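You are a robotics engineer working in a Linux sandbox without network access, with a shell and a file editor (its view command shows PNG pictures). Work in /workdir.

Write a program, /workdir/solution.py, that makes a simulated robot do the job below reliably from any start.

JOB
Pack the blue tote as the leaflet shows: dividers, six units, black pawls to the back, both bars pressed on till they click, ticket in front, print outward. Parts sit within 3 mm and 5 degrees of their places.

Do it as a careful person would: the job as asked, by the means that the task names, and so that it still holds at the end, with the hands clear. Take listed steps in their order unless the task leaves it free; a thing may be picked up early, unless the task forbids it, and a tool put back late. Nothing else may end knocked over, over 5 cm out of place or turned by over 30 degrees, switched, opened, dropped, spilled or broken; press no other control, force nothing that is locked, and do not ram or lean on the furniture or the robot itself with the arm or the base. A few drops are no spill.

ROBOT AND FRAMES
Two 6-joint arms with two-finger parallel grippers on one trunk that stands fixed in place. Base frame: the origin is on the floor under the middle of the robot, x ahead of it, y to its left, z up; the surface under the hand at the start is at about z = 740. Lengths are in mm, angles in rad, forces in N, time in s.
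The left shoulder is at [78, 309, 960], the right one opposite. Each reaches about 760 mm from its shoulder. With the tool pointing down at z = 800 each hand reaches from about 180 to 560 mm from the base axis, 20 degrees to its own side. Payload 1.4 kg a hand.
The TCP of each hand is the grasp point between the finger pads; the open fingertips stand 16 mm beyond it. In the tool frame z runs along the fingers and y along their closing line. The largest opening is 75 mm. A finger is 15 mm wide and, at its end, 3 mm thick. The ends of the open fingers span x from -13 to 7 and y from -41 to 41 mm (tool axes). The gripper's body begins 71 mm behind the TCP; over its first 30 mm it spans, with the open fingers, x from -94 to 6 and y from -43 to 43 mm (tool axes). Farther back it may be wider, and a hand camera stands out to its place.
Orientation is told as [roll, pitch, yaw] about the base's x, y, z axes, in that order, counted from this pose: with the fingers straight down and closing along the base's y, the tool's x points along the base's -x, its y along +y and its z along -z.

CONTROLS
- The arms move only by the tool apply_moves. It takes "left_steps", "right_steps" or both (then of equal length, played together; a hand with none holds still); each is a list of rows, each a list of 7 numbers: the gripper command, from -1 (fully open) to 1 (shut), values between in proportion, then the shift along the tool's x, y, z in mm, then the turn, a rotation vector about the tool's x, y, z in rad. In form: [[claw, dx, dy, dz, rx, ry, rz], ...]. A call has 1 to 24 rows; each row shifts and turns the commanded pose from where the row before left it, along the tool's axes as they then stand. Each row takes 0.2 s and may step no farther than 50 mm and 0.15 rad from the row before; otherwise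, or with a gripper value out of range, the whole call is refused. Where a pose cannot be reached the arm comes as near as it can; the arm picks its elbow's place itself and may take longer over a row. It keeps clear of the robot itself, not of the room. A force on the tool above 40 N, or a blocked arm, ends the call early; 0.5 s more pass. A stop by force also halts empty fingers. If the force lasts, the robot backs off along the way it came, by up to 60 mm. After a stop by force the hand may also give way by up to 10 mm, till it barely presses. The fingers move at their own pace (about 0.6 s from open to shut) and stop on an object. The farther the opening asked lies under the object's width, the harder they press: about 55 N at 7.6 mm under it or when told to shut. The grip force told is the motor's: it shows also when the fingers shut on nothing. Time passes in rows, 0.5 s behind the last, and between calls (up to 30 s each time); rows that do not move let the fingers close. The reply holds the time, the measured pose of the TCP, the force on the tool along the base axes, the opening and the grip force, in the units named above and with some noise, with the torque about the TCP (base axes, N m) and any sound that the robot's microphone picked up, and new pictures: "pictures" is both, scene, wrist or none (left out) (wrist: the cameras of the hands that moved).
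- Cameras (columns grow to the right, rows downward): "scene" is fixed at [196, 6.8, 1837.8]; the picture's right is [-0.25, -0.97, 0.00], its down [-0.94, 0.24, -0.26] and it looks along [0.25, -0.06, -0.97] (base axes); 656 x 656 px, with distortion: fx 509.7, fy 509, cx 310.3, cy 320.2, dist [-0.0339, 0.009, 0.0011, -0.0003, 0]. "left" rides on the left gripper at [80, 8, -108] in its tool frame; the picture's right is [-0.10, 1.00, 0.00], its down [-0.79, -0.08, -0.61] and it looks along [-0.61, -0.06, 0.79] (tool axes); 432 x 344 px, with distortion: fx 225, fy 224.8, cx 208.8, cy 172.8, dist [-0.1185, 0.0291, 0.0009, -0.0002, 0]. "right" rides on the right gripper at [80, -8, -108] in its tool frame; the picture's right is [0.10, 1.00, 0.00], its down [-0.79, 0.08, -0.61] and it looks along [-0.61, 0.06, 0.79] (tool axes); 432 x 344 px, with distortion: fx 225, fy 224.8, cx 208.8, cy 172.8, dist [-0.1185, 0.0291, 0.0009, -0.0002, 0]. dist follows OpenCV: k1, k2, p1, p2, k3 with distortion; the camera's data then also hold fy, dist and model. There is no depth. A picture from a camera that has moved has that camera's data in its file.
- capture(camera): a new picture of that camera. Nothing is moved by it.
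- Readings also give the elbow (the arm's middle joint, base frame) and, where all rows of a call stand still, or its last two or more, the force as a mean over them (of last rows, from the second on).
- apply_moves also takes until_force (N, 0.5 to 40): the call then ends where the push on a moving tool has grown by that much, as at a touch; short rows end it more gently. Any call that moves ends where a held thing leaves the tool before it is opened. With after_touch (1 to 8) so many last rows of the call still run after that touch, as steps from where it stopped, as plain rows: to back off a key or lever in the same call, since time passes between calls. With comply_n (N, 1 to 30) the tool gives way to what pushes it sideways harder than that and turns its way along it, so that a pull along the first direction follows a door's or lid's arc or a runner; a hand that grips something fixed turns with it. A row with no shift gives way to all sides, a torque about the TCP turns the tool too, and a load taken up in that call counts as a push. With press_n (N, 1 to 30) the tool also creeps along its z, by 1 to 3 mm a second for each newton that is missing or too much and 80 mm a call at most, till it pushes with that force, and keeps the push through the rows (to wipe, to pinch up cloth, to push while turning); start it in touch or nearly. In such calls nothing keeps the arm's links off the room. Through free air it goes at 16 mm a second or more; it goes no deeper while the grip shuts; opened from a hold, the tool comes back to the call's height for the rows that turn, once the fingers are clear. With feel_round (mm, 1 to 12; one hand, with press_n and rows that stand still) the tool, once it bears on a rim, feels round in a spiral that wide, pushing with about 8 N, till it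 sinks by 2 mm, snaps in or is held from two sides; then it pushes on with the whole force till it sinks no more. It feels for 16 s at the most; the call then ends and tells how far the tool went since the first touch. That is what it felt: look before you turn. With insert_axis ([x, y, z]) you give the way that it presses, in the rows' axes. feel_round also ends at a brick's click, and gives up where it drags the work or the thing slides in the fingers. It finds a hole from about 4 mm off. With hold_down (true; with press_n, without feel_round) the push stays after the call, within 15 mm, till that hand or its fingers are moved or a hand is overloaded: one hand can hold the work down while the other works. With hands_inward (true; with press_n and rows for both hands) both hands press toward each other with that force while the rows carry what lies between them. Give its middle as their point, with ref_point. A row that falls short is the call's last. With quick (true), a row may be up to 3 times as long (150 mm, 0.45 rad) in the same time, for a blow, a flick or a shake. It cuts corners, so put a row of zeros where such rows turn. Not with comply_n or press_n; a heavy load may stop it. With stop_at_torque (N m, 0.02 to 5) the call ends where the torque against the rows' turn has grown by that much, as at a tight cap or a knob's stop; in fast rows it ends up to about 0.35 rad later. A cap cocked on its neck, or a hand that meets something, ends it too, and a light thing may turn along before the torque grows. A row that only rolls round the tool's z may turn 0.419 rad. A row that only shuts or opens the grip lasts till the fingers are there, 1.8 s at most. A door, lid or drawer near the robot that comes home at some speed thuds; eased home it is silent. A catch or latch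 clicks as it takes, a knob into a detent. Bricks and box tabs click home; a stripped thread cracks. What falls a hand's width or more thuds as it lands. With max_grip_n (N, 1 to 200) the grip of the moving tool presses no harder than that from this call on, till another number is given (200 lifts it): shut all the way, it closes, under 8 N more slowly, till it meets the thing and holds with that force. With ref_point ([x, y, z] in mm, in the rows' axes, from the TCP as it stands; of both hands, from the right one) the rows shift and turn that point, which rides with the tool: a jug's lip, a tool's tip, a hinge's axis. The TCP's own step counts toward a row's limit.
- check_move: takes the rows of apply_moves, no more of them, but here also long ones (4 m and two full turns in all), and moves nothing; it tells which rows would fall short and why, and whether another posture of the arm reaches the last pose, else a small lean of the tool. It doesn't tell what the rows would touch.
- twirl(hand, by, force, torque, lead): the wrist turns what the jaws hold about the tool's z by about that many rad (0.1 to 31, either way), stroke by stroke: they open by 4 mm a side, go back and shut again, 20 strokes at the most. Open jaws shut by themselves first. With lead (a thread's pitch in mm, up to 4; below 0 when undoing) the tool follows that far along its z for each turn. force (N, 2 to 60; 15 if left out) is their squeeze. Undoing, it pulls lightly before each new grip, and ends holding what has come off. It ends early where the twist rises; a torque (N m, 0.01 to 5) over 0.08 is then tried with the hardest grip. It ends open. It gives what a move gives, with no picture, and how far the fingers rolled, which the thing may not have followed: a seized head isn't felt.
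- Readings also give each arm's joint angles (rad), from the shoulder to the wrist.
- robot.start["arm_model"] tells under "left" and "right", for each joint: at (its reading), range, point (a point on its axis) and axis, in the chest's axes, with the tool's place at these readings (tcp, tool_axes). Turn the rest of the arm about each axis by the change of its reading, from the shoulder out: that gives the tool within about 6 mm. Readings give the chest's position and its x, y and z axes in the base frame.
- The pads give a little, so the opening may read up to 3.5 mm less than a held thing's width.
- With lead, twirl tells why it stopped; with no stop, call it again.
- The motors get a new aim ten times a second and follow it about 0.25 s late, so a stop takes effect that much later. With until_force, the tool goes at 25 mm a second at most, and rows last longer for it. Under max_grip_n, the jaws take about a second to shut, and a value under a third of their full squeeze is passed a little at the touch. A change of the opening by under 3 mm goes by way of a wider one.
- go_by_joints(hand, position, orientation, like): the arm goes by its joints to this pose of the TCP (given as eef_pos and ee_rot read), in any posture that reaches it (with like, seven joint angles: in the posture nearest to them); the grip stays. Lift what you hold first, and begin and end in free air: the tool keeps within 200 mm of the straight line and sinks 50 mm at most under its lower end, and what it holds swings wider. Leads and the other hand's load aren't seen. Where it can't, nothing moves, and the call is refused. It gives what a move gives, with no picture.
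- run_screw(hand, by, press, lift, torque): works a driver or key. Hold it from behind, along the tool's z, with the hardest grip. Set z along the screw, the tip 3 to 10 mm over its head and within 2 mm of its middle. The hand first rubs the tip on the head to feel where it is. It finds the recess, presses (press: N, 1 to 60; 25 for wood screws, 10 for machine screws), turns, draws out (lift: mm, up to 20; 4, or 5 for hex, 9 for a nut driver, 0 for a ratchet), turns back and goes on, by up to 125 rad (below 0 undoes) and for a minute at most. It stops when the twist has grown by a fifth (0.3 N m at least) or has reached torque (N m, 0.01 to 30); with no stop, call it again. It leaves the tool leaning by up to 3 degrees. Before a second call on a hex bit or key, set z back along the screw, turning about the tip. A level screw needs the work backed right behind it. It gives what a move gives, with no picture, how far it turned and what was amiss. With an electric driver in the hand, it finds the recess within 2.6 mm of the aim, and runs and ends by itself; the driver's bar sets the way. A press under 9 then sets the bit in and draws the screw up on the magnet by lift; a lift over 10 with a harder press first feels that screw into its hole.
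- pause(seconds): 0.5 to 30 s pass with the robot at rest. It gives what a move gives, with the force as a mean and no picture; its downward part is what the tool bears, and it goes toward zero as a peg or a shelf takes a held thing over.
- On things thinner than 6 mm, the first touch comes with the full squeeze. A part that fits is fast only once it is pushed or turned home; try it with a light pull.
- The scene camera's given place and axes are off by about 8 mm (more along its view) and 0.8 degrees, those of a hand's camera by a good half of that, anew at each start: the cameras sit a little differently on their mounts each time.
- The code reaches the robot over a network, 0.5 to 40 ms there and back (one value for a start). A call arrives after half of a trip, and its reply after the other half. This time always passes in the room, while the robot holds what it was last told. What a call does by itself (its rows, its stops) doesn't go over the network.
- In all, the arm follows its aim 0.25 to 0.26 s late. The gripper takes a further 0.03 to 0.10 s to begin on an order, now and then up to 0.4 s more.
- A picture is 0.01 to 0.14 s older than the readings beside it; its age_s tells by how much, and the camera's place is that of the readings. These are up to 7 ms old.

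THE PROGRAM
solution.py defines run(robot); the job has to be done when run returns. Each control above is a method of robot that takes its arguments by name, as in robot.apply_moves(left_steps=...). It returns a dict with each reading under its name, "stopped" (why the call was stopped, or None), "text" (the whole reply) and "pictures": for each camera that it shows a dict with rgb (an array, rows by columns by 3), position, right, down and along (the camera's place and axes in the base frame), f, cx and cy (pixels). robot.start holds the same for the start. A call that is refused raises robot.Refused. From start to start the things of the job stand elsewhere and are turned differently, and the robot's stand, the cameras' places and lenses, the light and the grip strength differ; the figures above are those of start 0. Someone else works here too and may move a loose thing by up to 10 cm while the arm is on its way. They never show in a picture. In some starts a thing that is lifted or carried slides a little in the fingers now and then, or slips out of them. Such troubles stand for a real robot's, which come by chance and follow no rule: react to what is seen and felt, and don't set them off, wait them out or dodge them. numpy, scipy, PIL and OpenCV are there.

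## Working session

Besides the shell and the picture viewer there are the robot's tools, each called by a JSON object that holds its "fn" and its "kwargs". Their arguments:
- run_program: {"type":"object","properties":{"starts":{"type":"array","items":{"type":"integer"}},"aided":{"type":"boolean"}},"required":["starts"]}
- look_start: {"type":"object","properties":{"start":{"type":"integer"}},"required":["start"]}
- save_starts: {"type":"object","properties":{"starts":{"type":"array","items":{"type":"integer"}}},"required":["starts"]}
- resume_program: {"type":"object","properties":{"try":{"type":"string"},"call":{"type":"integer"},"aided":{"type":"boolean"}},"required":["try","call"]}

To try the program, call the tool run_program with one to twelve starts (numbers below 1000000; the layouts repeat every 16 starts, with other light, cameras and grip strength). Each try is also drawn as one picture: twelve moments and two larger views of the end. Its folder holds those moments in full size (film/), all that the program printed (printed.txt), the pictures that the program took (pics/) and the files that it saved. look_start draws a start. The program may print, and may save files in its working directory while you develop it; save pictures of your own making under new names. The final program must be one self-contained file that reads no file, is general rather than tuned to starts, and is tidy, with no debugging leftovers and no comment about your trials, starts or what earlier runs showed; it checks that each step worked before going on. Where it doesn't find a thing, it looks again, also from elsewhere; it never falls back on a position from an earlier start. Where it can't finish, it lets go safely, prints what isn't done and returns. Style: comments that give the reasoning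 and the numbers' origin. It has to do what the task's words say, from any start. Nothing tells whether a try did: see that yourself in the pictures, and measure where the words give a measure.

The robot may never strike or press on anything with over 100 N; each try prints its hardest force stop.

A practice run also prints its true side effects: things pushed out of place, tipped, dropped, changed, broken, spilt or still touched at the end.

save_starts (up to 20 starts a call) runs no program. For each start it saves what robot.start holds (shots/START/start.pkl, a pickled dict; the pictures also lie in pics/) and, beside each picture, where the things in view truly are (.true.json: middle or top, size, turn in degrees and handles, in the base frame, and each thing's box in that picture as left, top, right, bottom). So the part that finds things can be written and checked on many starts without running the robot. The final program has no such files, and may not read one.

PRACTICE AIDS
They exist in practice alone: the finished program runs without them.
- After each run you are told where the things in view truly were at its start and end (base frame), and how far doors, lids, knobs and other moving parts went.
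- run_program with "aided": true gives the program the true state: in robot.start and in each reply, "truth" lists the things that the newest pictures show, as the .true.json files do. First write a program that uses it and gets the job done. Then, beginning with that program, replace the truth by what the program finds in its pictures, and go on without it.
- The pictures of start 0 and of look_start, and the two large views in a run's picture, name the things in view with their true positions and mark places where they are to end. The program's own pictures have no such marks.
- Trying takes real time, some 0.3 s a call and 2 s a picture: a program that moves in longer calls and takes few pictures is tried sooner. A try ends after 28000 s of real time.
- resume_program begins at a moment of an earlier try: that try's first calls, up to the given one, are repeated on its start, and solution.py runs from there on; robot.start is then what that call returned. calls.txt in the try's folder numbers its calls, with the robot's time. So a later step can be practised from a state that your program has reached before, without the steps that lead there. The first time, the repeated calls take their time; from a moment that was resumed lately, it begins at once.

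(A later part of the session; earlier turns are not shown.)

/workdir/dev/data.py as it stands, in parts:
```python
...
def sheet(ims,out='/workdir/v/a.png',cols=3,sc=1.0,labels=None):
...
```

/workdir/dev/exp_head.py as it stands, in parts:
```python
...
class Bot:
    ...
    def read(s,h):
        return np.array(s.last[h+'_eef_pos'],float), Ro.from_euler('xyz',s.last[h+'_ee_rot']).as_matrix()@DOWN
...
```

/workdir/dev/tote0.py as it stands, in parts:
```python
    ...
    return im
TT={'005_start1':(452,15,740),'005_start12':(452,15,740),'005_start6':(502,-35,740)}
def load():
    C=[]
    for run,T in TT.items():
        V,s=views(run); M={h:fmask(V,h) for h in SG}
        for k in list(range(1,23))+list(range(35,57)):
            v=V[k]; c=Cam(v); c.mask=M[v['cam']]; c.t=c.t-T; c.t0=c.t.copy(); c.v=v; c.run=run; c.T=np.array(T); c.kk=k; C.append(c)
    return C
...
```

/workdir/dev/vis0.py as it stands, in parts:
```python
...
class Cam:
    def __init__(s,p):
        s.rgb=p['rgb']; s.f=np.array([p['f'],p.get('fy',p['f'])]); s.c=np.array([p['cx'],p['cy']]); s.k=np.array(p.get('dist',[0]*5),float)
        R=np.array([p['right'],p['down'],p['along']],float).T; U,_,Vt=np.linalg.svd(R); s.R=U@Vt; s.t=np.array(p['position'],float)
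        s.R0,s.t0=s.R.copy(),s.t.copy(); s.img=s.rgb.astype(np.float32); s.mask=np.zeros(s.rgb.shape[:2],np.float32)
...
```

View /workdir/v/a.png

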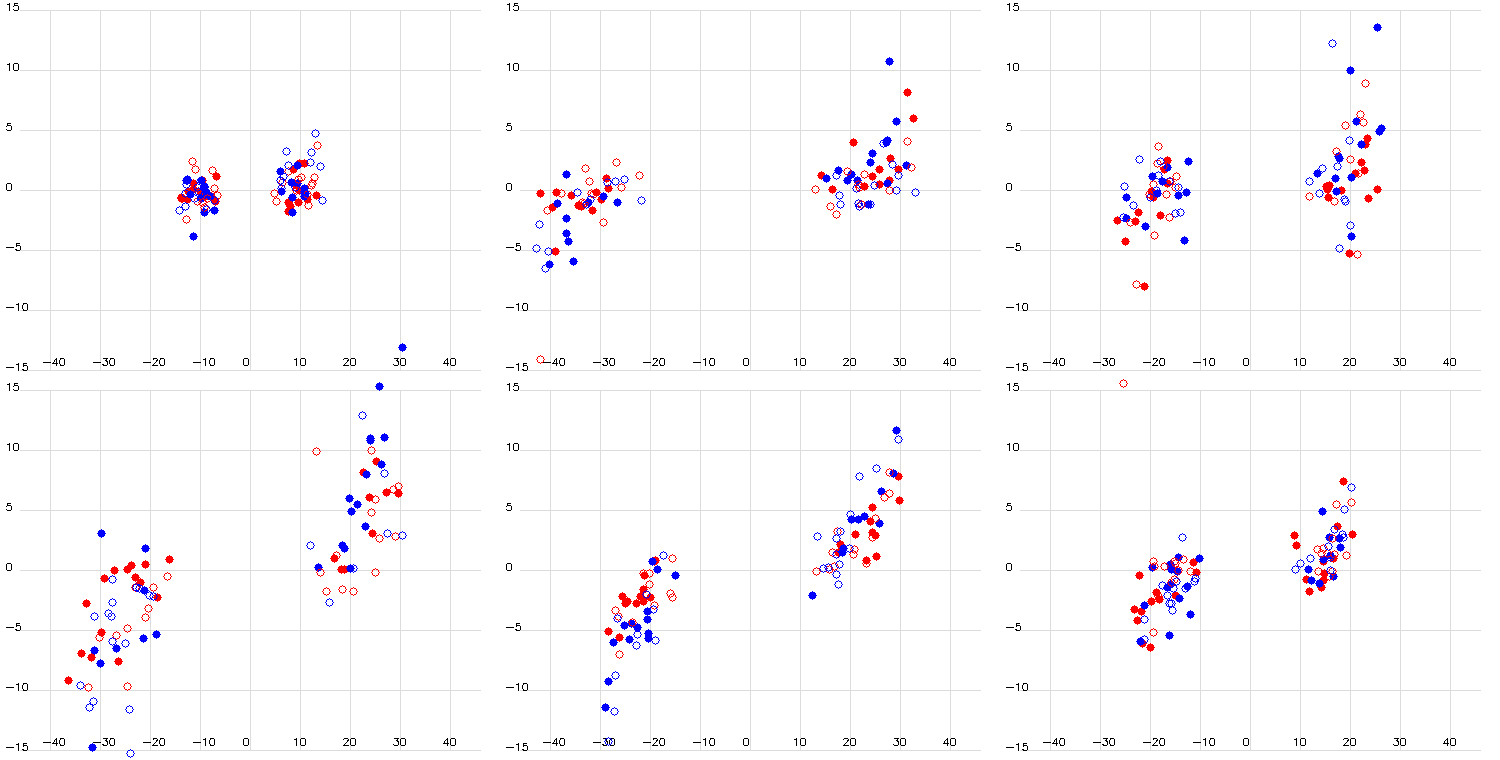

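```bash
mkdir -p /workdir/src; cd /workdir/src; cat > a_geom.py <<'E'
import itertools

import cv2
import numpy as np
from scipy.ndimage import gaussian_filter1d, maximum_filter1d
from scipy.spatial import ConvexHull
from scipy.spatial.transform import Rotation

# ----------------------------------------------------------------------------
# Poses (4 x 4 matrices, mm) and the arms' kinematics
# ----------------------------------------------------------------------------

DEG = np.pi / 180
DOWN = np.diag([-1.0, 1.0, -1.0])  # the tool's axes at roll = pitch = yaw = 0
UP = np.array([0.0, 0.0, 1.0])
SIDE = {"left": 1, "right": -1}


def rot(vector):
    return cv2.Rodrigues(np.array(vector, float))[0]


def rotvec(matrix):
    return Rotation.from_matrix(matrix).as_rotvec()


def pose(position=(0, 0, 0), axes=None):
    out = np.eye(4)
    out[:3, 3] = position
    if axes is not None:
        out[:3, :3] = axes
    return out


def flat(x, y, z, yaw=0.0):
    return pose((x, y, z), rot((0, 0, yaw)))


def inv(frame):
    return pose(-frame[:3, :3].T @ frame[:3, 3], frame[:3, :3].T)


def place(frame, points):
    return np.asarray(points, float) @ frame[:3, :3].T + frame[:3, 3]


def shifted(frame, shift):
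    return pose(frame[:3, 3] + shift, frame[:3, :3])


def yaw_of(frame):
    return np.arctan2(frame[1, 0], frame[0, 0])


def wrap(angle):
    return (angle + np.pi) % (2 * np.pi) - np.pi


def unit_vectors(vectors):
    return vectors / (np.linalg.norm(vectors, axis=-1, keepdims=True) + 1e-12)


def hand_axes(yaw, lean=0.0):
    """Tool axes with a level closing line; a positive lean points the fingers ahead."""
    return rot((0, 0, yaw)) @ rot((0, -lean, 0)) @ DOWN


# Link sizes: robot.start["arm_model"] turned back to all readings zero.
UPPER_ARM = 264.0
FOREARM = np.hypot(60.0, 245.0)
FOREARM_BEND = np.arctan2(60.0, 245.0)
WRIST_LINK = 74.0
WRIST_IN_TOOL = np.array([-44.0, 0.0, -166.3])  # where the last two axes cross
JOINT_LOW = np.array([-2.58, -1.535, 0.035, -1.535, 0.035, -2.059])
JOINT_HIGH = np.array([3.01, 2.059, 3.054, 1.535, 3.106, 2.059])
# A straight elbow (0.24) spans 516 mm. At 0.52 the span is 511 mm, and the
# command can still lead the joint by its friction.
ELBOW_LOW = 0.52


def shoulder(side):
    return np.array([60.0, 300.0 * side, 960.0])


def forward(side, joints):
    """The tool's pose, and a point on and the direction of each joint's axis."""
    steps = [(0, 0, 0), (20, 0, 0), (0, 0, UPPER_ARM), (-60, 0, 245), (0, 0, WRIST_LINK), (0, 0, 0)]
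    local = [(0, 0, -side), (0, 1, 0), (0, 1, 0), (0, 1, 0), (-side, 0, 0), (0, 1, 0)]
    at, axes = shoulder(side), np.eye(3)
    points, directions = np.zeros((6, 3)), np.zeros((6, 3))
    for k in range(6):
        at = at + axes @ steps[k]
        points[k], directions[k] = at, axes @ local[k]
        axes = axes @ rot(np.multiply(local[k], joints[k]))
    axes = axes @ np.array([[1, 0, 0], [0, 0, -side], [0, side, 0]])
    return pose(at - axes @ WRIST_IN_TOOL, axes), points, directions


def inverse(side, tool):
    """Joint angles with the elbow up. Beyond reach the elbow's angle falls below its range."""
    wrist = place(tool, WRIST_IN_TOOL) - shoulder(side)
    swing = np.arctan2(wrist[1], wrist[0])
    out = np.array([np.cos(swing), np.sin(swing), 0.0])
    x, z = tool[:3, 0], tool[:3, 2]
    aside = np.arcsin(np.clip(z[1] * out[0] - z[0] * out[1], -1, 1))
    pitch = np.arctan2(z @ out, z[2]) % (2 * np.pi)
    ahead = wrist @ out - 20 - WRIST_LINK * np.sin(pitch)
    above = wrist[2] - WRIST_LINK * np.cos(pitch)
    cosine = (ahead**2 + above**2 - UPPER_ARM**2 - FOREARM**2) / (2 * UPPER_ARM * FOREARM)
    bend = np.arccos(np.clip(cosine, -1, 1))
    lift = np.arctan2(ahead, above) - np.arctan2(
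        FOREARM * np.sin(bend), UPPER_ARM + FOREARM * np.cos(bend))
    elbow = bend + FOREARM_BEND
    level = np.cos(pitch) * out - np.sin(pitch) * UP
    roll = np.arctan2(np.linalg.det([level, x, z]), level @ x)
    return np.array([-side * swing, lift, elbow - max(cosine - 1, 0), pitch - lift - elbow,
                     np.pi / 2 + side * aside, -side * roll])


def joint_margin(joints):
    """How far the joints stay inside the range used here (rad; below 0: outside).

    0.04 rad at each end is left for the command's lead over the friction.
    """
    return min((joints - JOINT_LOW).min() - 0.04, (JOINT_HIGH - joints).min() - 0.04,
               joints[2] - ELBOW_LOW)


def gravity_torques(tool, points, directions):
    """Torque of the arm's own weight at each joint (N m), from rough link masses."""
    centres = [(points[1] + points[2]) / 2, (points[2] + points[3]) / 2, points[4],
               place(tool, (-35, 0, -100))]
    torques = np.zeros(6)
    for centre, mass, last in zip(centres, (1.4, 1.0, 0.8, 0.7), (2, 3, 4, 6)):
        lever = centre - points[:last]
        torques[:last] += 9.81e-3 * mass * (
            lever[:, 0] * directions[:last, 1] - lever[:, 1] * directions[:last, 0])
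    return torques


# ----------------------------------------------------------------------------
# One Kalman filter for everything that is not known exactly
# ----------------------------------------------------------------------------


class Belief:
    """Mean and covariance of all unknowns: the arms' errors and the things' poses.

    Frames report their pose together with a 6 x n matrix that tells how they
    move (shift at the origin, then turn) when the unknowns change.
    """

    def __init__(self):
        self.mean = np.zeros(0)
        self.cov = np.zeros((0, 0))

    def add(self, sigmas):
        block = slice(len(self.mean), len(self.mean) + len(sigmas))
        self.mean = np.r_[self.mean, np.zeros(len(sigmas))]
        self.cov = np.pad(self.cov, (0, len(sigmas)))
        self.reset(block, sigmas)
        return block

    def reset(self, block, sigmas):
        self.fade(block, np.zeros(len(sigmas)), sigmas)

    def fade(self, block, keep, sigmas):
        """Keep only a share of what is known of a block; the rest goes back to its prior."""
        self.mean[block] *= keep
        self.cov[block] *= keep[:, None]
        self.cov[:, block] *= keep
        self.loosen(block, np.sqrt(1 - keep**2) * sigmas)

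    def loosen(self, block, sigmas):
        self.cov[block, block] += np.diag(np.square(sigmas))

    def frame(self, parent, motion, nominal, block):
        """A frame that lies at nominal in its parent, but for the errors in block."""
        error = self.mean[block]
        frame = parent @ pose(nominal[:3, 3] + error[:3], rot(error[3:]) @ nominal[:3, :3])
        motion = np.zeros((6, len(self.mean))) if motion is None else motion.copy()
        axes = parent[:3, :3]
        motion[:3, block] = np.c_[axes, np.cross(frame[:3, 3], axes.T).T]
        motion[3:, block] = np.c_[np.zeros((3, 3)), axes]
        return frame, motion
E
cat > b_shapes.py <<'E'


# ----------------------------------------------------------------------------
# Shapes: convex solids for what hides what, and edges to find in pictures
# ----------------------------------------------------------------------------

# Typical colours (RGB) in the cameras' pictures; only their hue and rough brightness count.
COLOURS = {"blue": (50, 90, 190), "grey": (120, 120, 124), "plate": (100, 100, 103),
           "white": (215, 205, 215), "yellow": (235, 200, 70), "black": (45, 45, 45),
           "green": (70, 130, 70), "wood": (180, 130, 100), "other": (150, 145, 145)}
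MATERIAL = {name: k for k, name in enumerate(COLOURS)}
RGB = np.array(list(COLOURS.values()), float)


class Shape:
    """A rigid shape in its own frame."""

    def __init__(self):
        self.solids, self.materials, self.corners = [], [], []
        self.points, self.tangents = np.zeros((0, 3)), np.zeros((0, 3))
        self.weights, self.edge_ids = np.zeros(0), np.zeros(0, int)

    def hull(self, corners, material):
        corners = np.array(corners, float)
        planes = np.unique(ConvexHull(corners).equations.round(4) + 0.0, axis=0)
        self.solids.append(planes[np.argsort(-planes[:, 2])])  # the top face comes first
        self.materials.append(MATERIAL[material])
        self.corners.append(corners)
        self.planes = np.concatenate(self.solids).astype(np.float32)
        self.firsts = np.cumsum([0] + [len(solid) for solid in self.solids[:-1]])
        self.low = np.concatenate(self.corners).min(0)
        self.high = np.concatenate(self.corners).max(0)

    def box(self, xs, ys, zs, material):
        self.hull(list(itertools.product(xs, ys, zs)), material)

    def prism(self, outline, zs, material):
        self.hull([(x, y, z) for x, y in outline for z in zs], material)

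    def cylinder(self, x, y, radius, zs, material):
        self.prism(ring(x, y, radius, 12), zs, material)

    def add_edge(self, points, tangents, weight):
        """Samples on one edge err together, so a long edge counts as about three samples."""
        share = weight * min(1.0, 3 / len(points))
        self.edge_ids = np.r_[self.edge_ids, np.full(len(points), self.edge_ids.max(initial=-1) + 1)]
        self.points = np.r_[self.points, points]
        self.tangents = np.r_[self.tangents, unit_vectors(tangents)]
        self.weights = np.r_[self.weights, np.full(len(points), share)]

    def line(self, start, end, weight=1.0, spacing=6.0):
        span = np.subtract(end, start, dtype=float)
        count = max(1, round(np.linalg.norm(span) / spacing))
        along = (np.arange(count)[:, None] + 0.5) / count
        self.add_edge(start + along * span, np.tile(span, (count, 1)), weight)

    def curve(self, points, weight=1.0):
        points = np.array(points, float)
        self.add_edge((points[1:] + points[:-1]) / 2, np.diff(points, axis=0), weight)

    def circle(self, x, y, z, radius, weight=1.0, count=16):
        points = np.c_[ring(x, y, radius, count), np.full(count, z)]
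        self.add_edge(points, np.roll(points, -1, 0) - np.roll(points, 1, 0), 2 * weight)

    def trace(self, origin, rays):
        """Where each ray first enters the shape (in ray lengths), the material there,
        and whether that is a top face."""
        depth = np.full(len(rays), np.inf)
        material, top = np.zeros(len(rays), int), np.zeros(len(rays), bool)
        slabs = (np.array([self.low, self.high]) - origin)[:, None] / (rays + 1e-9)
        near = np.nonzero(np.maximum(slabs.min(0).max(1), 0) < slabs.max(0).min(1))[0]
        if len(near):
            slope = rays[near].astype(np.float32) @ self.planes[:, :3].T
            slope[slope == 0] = 1e-9
            reach = -(self.planes[:, :3] @ origin.astype(np.float32) + self.planes[:, 3]) / slope
            enter = np.maximum.reduceat(np.where(slope < 0, reach, -np.inf), self.firsts, 1)
            leave = np.minimum.reduceat(np.where(slope > 0, reach, np.inf), self.firsts, 1)
            enter[(enter >= leave) | (enter < 0)] = np.inf
            first, rows = enter.argmin(1), np.arange(len(near))
            depth[near] = enter[rows, first]
            material[near] = np.array(self.materials)[first]
            top[near] = reach[rows, self.firsts[first]] == enter[rows, first]
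        return depth, material, top

    def distance(self, points):
        """A lower bound of each point's distance from the shape (below 0: inside)."""
        heights = points @ self.planes[:, :3].T + self.planes[:, 3]
        return np.maximum.reduceat(heights, self.firsts, 1).min(1)


def ring(x, y, radius, count):
    angles = np.arange(count) * 2 * np.pi / count
    return np.c_[x + radius * np.cos(angles), y + radius * np.sin(angles)]


TABLE_Z = 740.0  # given in the task

# The tote, measured on close-up pictures. Its frame lies in the middle of its
# underside, x toward the back (the leaflet), y to the left.
TOTE_X, TOTE_Y, TOTE_RIM = 106.0, 134.5, 64.0
WALL, FLOOR = 2.5, 4.0
SLOT_Y, SLOT_TOP = 44.5, 58.0
SOCKET_X, SOCKET_Y = 114.0, 89.0


def tote_shape():
    shape = Shape()
    shape.box((-TOTE_X, TOTE_X), (-TOTE_Y, TOTE_Y), (0, FLOOR), "blue")
    in_x, in_y = TOTE_X - WALL, TOTE_Y - WALL
    for s in (1, -1):
        shape.box((s * in_x, s * TOTE_X), (-TOTE_Y, TOTE_Y), (0, TOTE_RIM), "blue")
        shape.box((-TOTE_X, TOTE_X), (s * in_y, s * TOTE_Y), (0, TOTE_RIM), "blue")
        for x, y, z, weight in ((TOTE_X, TOTE_Y, TOTE_RIM, 1), (in_x, in_y, TOTE_RIM, 0.5),
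                                (in_x, in_y, FLOOR, 0.3), (TOTE_X, TOTE_Y, 0, 0.2)):
            shape.line((s * x, 6 - y, z), (s * x, y - 6, z), weight, 8)
            shape.line((6 - x, s * y, z), (x - 6, s * y, z), weight, 8)
        shape.box((-70, 70), (s * TOTE_Y, s * 145), (58, 62), "blue")  # the handle
        for z in (58, 62):
            shape.line((-67, s * 145, z), (67, s * 145, z), 0.5, 8)
        shape.box((-112, -TOTE_X), (s * 32, s * 41), (14, 58), "blue")  # the pocket's side
        shape.box((-5, 5), (s * 126.5, s * in_y), (FLOOR, SLOT_TOP), "blue")  # ribs
        for t in (1, -1):
            shape.box((s * 98, s * in_x), (t * 39.5, t * 49.5), (FLOOR, SLOT_TOP), "blue")
            shape.cylinder(s * SOCKET_X, t * SOCKET_Y, 8.4, (48, TOTE_RIM), "blue")
            shape.circle(s * SOCKET_X, t * SOCKET_Y, TOTE_RIM, 8.4)
            shape.circle(s * SOCKET_X, t * SOCKET_Y, TOTE_RIM, 5.8, 0.5, 12)
    shape.box((-112, -TOTE_X), (-41, 41), (14, 19), "blue")
    return shape
E
cat > c_vision.py <<'E'


# ----------------------------------------------------------------------------
# Seeing: fit the shapes' edges to a picture and update the belief
# ----------------------------------------------------------------------------


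class Thing:
    """A rigid thing that stands in the room or rides in a hand."""

    def __init__(self, belief, name, shape):
        self.belief, self.name, self.shape = belief, name, shape
        self.block = belief.add(np.zeros(6))
        self.hand, self.nominal = None, None

    def put(self, frame, sigmas, hand=None):
        """Forget the pose and start from frame (in the hand's tool frame if one is given)."""
        self.hand, self.nominal = hand, frame
        self.belief.reset(self.block, np.array(sigmas, float))

    def locate(self):
        parent, motion = self.hand.locate() if self.hand else (np.eye(4), None)
        return self.belief.frame(parent, motion, self.nominal, self.block)

    @property
    def frame(self):
        return self.locate()[0]


class View:
    """One picture with its lens, and a function that locates its camera."""

    def __init__(self, picture, locate):
        self.image = picture["rgb"].astype(np.float32)
        self.focal = np.array([picture["f"], picture.get("fy", picture["f"])])
        self.centre = np.array([picture["cx"], picture["cy"]])
        self.dist = np.array(picture.get("dist", np.zeros(5)), float)
        self.locate = locate

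    def pixels(self, local):
        """Pixels of points given in the camera's frame (OpenCV's lens model)."""
        x, y = np.moveaxis(local[..., :2] / np.maximum(local[..., 2:], 1e-3), -1, 0)
        k1, k2, p1, p2, k3 = self.dist
        r = np.minimum(x * x + y * y, 4.0)
        gain = 1 + r * (k1 + r * (k2 + r * k3))
        bent = [x * gain + 2 * p1 * x * y + p2 * (r + 2 * x * x),
                y * gain + 2 * p2 * x * y + p1 * (r + 2 * y * y)]
        return np.stack(bent, -1) * self.focal + self.centre

    def project(self, points):
        return self.pixels(place(inv(self.locate()[0]), points))

    def inside(self, pixels, border=3):
        size = np.array(self.image.shape[1::-1])
        return ((pixels > border) & (pixels < size - 1 - border)).all(-1)

    def sample(self, pixels):
        maps = pixels.astype(np.float32).reshape(len(pixels), -1, 2)
        colours = cv2.remap(self.image, maps, None, cv2.INTER_CUBIC,
                            borderMode=cv2.BORDER_REPLICATE)
        return colours.reshape(pixels.shape[:-1] + (3,))


def camera_pose(picture):
    axes = np.array([picture["right"], picture["down"], picture["along"]], float).T
    return pose(picture["position"], Rotation.from_matrix(axes).as_matrix())


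def trace_all(bodies, origin, rays):
    """Shape.trace over (shape, frame) pairs, with the table's wood under them all."""
    depth = np.where(rays[:, 2] < 0, (TABLE_Z - 1 - origin[2]) / (rays[:, 2] - 1e-9), np.inf)
    material = np.where(rays[:, 2] < 0, MATERIAL["wood"], MATERIAL["other"])
    top, owner = np.zeros(len(rays), bool), np.full(len(rays), -1)
    for k, (shape, frame) in enumerate(bodies):
        hit = shape.trace(place(inv(frame), origin), rays @ frame[:3, :3])
        nearer = hit[0] < depth
        depth[nearer], material[nearer], top[nearer] = (part[nearer] for part in hit)
        owner[nearer] = k
    return depth, material, top, owner


class Edges:
    """The visible edge samples of some things in one view, and the picture across each."""

    STEP = 0.5  # px between the values of a profile

    def __init__(self, view, things, hiding):
        self.view, self.things = view, things
        camera = view.locate()[0]
        origin = camera[:3, 3]
        frames = [thing.frame for thing in things]
        self.owner = np.concatenate([np.full(len(t.shape.points), k) for k, t in enumerate(things)])
        self.local = np.concatenate([t.shape.points for t in things])
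        self.weights = np.concatenate([t.shape.weights for t in things])
        points = np.concatenate([place(f, t.shape.points) for f, t in zip(frames, things)])
        tangents = np.concatenate([t.shape.tangents @ f[:3, :3].T for f, t in zip(frames, things)])
        seen_from = place(inv(camera), points)
        across = np.cross(unit_vectors(points - origin), tangents)
        # An edge that points nearly at the camera has no clear direction in the picture.
        keep = np.nonzero((seen_from[:, 2] > 25) & view.inside(view.pixels(seen_from))
                          & (np.linalg.norm(across, axis=1) > 0.25))[0]
        points, tangents = points[keep], tangents[keep]
        across = unit_vectors(across[keep]) * seen_from[keep, 2:] / view.focal[0]  # one pixel

        # What lies on the edge and 1.5 px to each side of it?
        rays = np.concatenate([points + k * across for k in (-1.5, 0, 1.5)]) - origin
        bodies = [(t.shape, f) for t, f in zip(things, frames)] + hiding
        depth, material, top, body = (part.reshape(3, -1) for part in trace_all(bodies, origin, rays))
        length = np.linalg.norm(points - origin, axis=1)
        ahead = (1 - depth) * length  # mm in front of the edge
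        own = body == self.owner[keep]
        clear = (ahead[1] < 1.5) & ((ahead < 4) | own).all(0) & (own[0] | own[2])
        swap = (own[2] & ~own[0]) | (own[2] & (ahead[2] > ahead[0]))
        rows = np.arange(len(keep))
        inner, outer = np.where(swap, 2, 0), np.where(swap, 0, 2)
        self.choose_cues(material[inner, rows][clear], material[outer, rows][clear],
                         top[inner, rows][clear], top[outer, rows][clear])
        keep, points = keep[clear], points[clear]
        self.owner, self.local, self.weights = self.owner[keep], self.local[keep], self.weights[keep]
        self.pixels = view.project(points)
        self.along = unit_vectors(view.project(points + 0.1 * tangents[clear]) - self.pixels)
        outward = view.project(points + np.where(swap, -1, 1)[clear, None] * across[clear]) - self.pixels
        self.normal = unit_vectors(outward - self.along * (outward * self.along).sum(1, keepdims=True))

    def choose_cues(self, inner, outer, inner_top, outer_top):
        """Between unlike hues, use the colour mix that is blind to the shading of the inner
        side. Between like hues use brightness, with its sign where that is known."""
        a, b = unit_vectors(RGB[inner]), unit_vectors(RGB[outer])
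        blind = b - a * (a * b).sum(1, keepdims=True)
        self.by_hue = np.linalg.norm(blind, axis=1) > 0.15
        self.by_hue &= (inner != MATERIAL["black"]) & (outer != MATERIAL["black"])
        self.mix = np.where(self.by_hue[:, None], unit_vectors(blind), a)
        ratio = np.log(RGB[outer].sum(1) / RGB[inner].sum(1))
        lit_from_above = (inner == outer) * (1.0 * outer_top - inner_top)
        self.sign = np.where(self.by_hue, 1, np.where(abs(ratio) > 0.5, np.sign(ratio), lit_from_above))

    def predict(self):
        """Each sample's offset from where its profile was taken, and its slope by the unknowns."""
        camera, camera_motion = self.view.locate()
        back = inv(camera)
        offsets = np.zeros(len(self.owner))
        slopes = np.zeros((len(self.owner), camera_motion.shape[1]))
        for k, thing in enumerate(self.things):
            mine = self.owner == k
            frame, motion = thing.locate()
            points = place(frame, self.local[mine])
            probes = place(back, points + 0.05 * np.r_[np.zeros((1, 3)), np.eye(3)][:, None])
            across = ((self.view.pixels(probes) - self.pixels[mine]) * self.normal[mine]).sum(-1)
            gradient = (across[1:] - across[0]).T / 0.05
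            offsets[mine] = across[0]
            slopes[mine] = np.c_[gradient, np.cross(points, gradient)] @ (motion - camera_motion)
        return offsets, slopes

    def measure(self, reach):
        """Profiles across the edges: score (0 to 1) tells how much a place looks like the
        edge, slope is the plain gradient, whose peak gives its place."""
        self.offsets = np.arange(-np.ceil(reach) - 3, np.ceil(reach) + 3.1, self.STEP)
        middle = self.pixels[:, None] + self.offsets[:, None] * self.normal[:, None]
        colours = np.mean([self.view.sample(middle + k * self.along[:, None]) for k in (-1.2, 0, 1.2)], 0)
        channel = (colours * self.mix[:, None]).sum(-1)
        bright = np.linalg.norm(colours, axis=-1) + 30
        cue = np.where(self.by_hue[:, None], channel / bright / 0.04, np.log(bright) / 0.07)
        score, self.slope = (
            np.where(self.sign[:, None] == 0, abs(change), change * self.sign[:, None])
            for change in (gaussian_filter1d(values, 0.8 / self.STEP, order=1, mode="nearest") / self.STEP
                           for values in (cue, channel)))
        self.score = np.tanh(np.maximum(score, 0)) * self.view.inside(middle, 1)
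        peak = np.zeros(score.shape, bool)
        peak[:, 1:-1] = (self.slope[:, 1:-1] >= self.slope[:, :-2]) & (self.slope[:, 1:-1] > self.slope[:, 2:])
        self.score *= peak & (self.slope > 1.0)

    def match(self, expected, width):
        """The best edge near each expected offset, and its score."""
        nearness = np.exp(-0.5 * ((self.offsets - expected[:, None]) / width) ** 2)
        best = np.clip((self.score * nearness).argmax(1), 1, len(self.offsets) - 2)
        rows = np.arange(len(best))
        before, at, after = (self.slope[rows, best + k] for k in (-1, 0, 1))
        fraction = np.clip(0.5 * (before - after) / np.minimum(before - 2 * at + after, -1e-6), -1, 1)
        return self.offsets[best] + self.STEP * fraction, self.score[rows, best]

    def search(self, spread, rng):
        """The likeliest draw from the prior; spread turns draws into offsets (px).

        Annealing: draws are rated on blurred scores, and the best are shaken and
        rated again on sharper ones.
        """
        size = np.sqrt(np.mean(spread**2, 0))
        draws = rng.normal(size=(900, spread.shape[1])) * 1.2
        draws[0] = 0
        worth = np.where(self.by_hue, 1.0, 0.5) * np.sqrt(self.weights)
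        worth *= 60 / worth.sum()  # a full match outweighs any draw that the prior allows
        blur = max(size.max() / 4, 1.0)
        while True:
            cells = blur / self.STEP
            scores = gaussian_filter1d(maximum_filter1d(self.score, 2 * int(cells) + 1), cells * 0.6)
            index = np.rint((draws @ spread.T - self.offsets[0]) / self.STEP).astype(int)
            rating = scores[np.arange(len(scores)), np.clip(index, 0, len(self.offsets) - 1)] @ worth
            best = draws[np.argsort(0.5 * (draws**2).sum(1) - rating)[:45]]
            if blur < 0.6:
                return best[0]
            shake = np.minimum(0.8 * blur / (size + 1e-9), 0.6)
            draws = np.r_[best, np.repeat(best, 19, 0) + shake * rng.normal(size=(855, len(size)))]
            blur *= 0.65


EDGE_SIGMA = 0.35  # px: the scatter of edges fitted in hand-camera pictures


def observe(belief, view, things, hiding, accept=0.4):
    """Update the belief from one picture; give each thing's (share of edges found, samples).

    hiding() lists the (shape, frame) pairs of all else that may cover an edge.
    Nothing changes unless the first thing in view reaches the share accept.
    """
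    rng = np.random.default_rng(0)
    prior = belief.mean.copy()
    values, vectors = np.linalg.eigh(belief.cov)
    root = vectors * np.sqrt(np.maximum(values, 0))
    draw = np.zeros(len(prior))  # belief.mean = prior + root @ draw
    for stage in range(3):
        edges = Edges(view, things, hiding())
        if len(edges.owner) < 8:
            belief.mean = prior
            return {thing.name: (0.0, 0) for thing in things}
        spread = edges.predict()[1] @ root
        doubt = np.percentile(np.linalg.norm(spread, axis=1), 90)
        if stage == 0 and doubt > 1.0:
            edges.measure(min(3.5 * doubt + 2, 110))
            axes = np.linalg.svd(spread, full_matrices=False)[2][:6 * len(things)]
            draw = axes.T @ edges.search(spread @ axes.T, rng)
        else:
            edges.measure(4)
        for width in (2.0, 1.5, 1.0) if stage < 2 else (1.0, 1.0):
            belief.mean = prior + root @ draw
            expected, slopes = edges.predict()
            found, score = edges.match(expected, width)
            spread, miss = slopes @ root, found - expected
            weights = edges.weights * score / EDGE_SIGMA**2 / (1 + (miss / (0.6 * width)) ** 2) ** 2
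            normal = np.eye(len(draw)) + spread.T @ (spread * weights[:, None])
            draw = np.linalg.solve(normal, spread.T @ (weights * (miss + spread @ draw)))
        belief.mean = prior + root @ draw
        if doubt <= 1.0 and stage == 1:
            break
    good = (abs(miss) < 1.0) & (score > 0.3)
    report = {}
    for k, thing in enumerate(things):
        mine = (edges.owner == k) * edges.weights
        report[thing.name] = (float(mine @ good / max(mine.sum(), 1e-9)), int((mine > 0).sum()))
    view.edges, view.miss, view.good = edges, miss, good
    if next((share for share, count in report.values() if count >= 8), 0) < accept:
        belief.mean = prior
    else:
        belief.cov = root @ np.linalg.solve(normal, root.T)
    return report
E
cat > /workdir/dev/lib.py <<'E'
import os,glob
os.environ.setdefault('OMP_NUM_THREADS','1'); os.environ.setdefault('OPENBLAS_NUM_THREADS','1')
import pickle,time
for _f in sorted(glob.glob('/workdir/src/[a-z]_*.py')): exec(compile(open(_f).read(),_f,'exec'))
np.set_printoptions(precision=2,suppress=True,linewidth=170)
from data import views,sheet,grid
def overlay(view,sc=2,flip=True):
    e=view.edges; im=cv2.resize(view.image.astype(np.uint8),None,fx=sc,fy=sc,interpolation=cv2.INTER_CUBIC)
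    for p,g,m,n in zip(e.pixels,view.good,view.miss,e.normal):
        cv2.circle(im,tuple(int(round(x)) for x in (p+.5)*sc-.5),1,(0,255,0) if g else (255,0,0),-1)
    return im[::-1,::-1] if flip and im.shape[0]!=im.shape[1] else im
E
cd /workdir/dev; python3 - <<'E'
from lib import *
S=pickle.load(open('S1.pkl','rb'))
print(inverse(1,forward(1,[.3,.5,1.2,.8,1.2,.7])[0]),inverse(-1,forward(-1,[.3,.5,1.2,.8,1.2,.7])[0]))
from tote0 import *
sh=tote_shape(); ims=[]
for run,(C,X) in S.items():
    E=[];Q=[];t0=time.time()
    for c in C:
        if not (c.kk<23 or 35<=c.kk<57): continue
        B=Belief(); blk=B.add([8,8,8,.04,.04,.04]); t=Thing(B,'tote',sh); t.put(pose(c.T),np.zeros(6))
        v=View(c.v,lambda:B.frame(np.eye(4),None,camera_pose(c.v),blk))
        r=observe(B,v,[t],lambda:[],0.)
        F=v.locate()[0]; d=inv(F)@pose(c.t+c.T,c.R); p=place(inv(F),c.T+[0,0,60]); E.append(np.r_[F[:3,:3]@(place(d,p)-p),rotvec(d[:3,:3])/DEG]); Q.append(r['tote'][0])
        if run=='005_start6' and c.kk in (4,44): ims.append(overlay(v))
    E=np.array(E); bad=np.linalg.norm(E[:,:3],axis=1)>4
    print(run,(time.time()-t0)/len(E),'bad',bad.sum(),np.array(Q)[bad],'q',np.percentile(Q,[10,50,90]),'err',E[~bad].mean(0),E[~bad].std(0))
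sheet(ims,cols=2)
E
```

```text
[0.3 0.5 1.2 0.8 1.2 0.7] [0.3 0.5 1.2 0.8 1.2 0.7]
005_start1 0.10160416906530206 bad 1 [0.55] q [0.52 0.61 0.72] err [-0.34  0.09 -0.13  0.07 -0.09  0.02] [0.79 0.69 1.19 0.4  0.4  0.2 ]
005_start12 0.10382792624560269 bad 13 [0.54 0.52 0.45 0.43 0.34 0.57 0.43 0.3  0.38 0.52 0.28 0.41 0.56] q [0.4  0.56 0.67] err [ 0.47  0.43 -0.2  -0.03 -0.39 -0.13] [1.26 0.84 1.22 0.46 0.63 0.34]
005_start6 0.10358692299235951 bad 1 [0.53] q [0.51 0.6  0.69] err [-0.74  0.21 -0.04  0.03  0.01 -0.03] [0.79 1.15 0.97 0.4  0.52 0.26]
```

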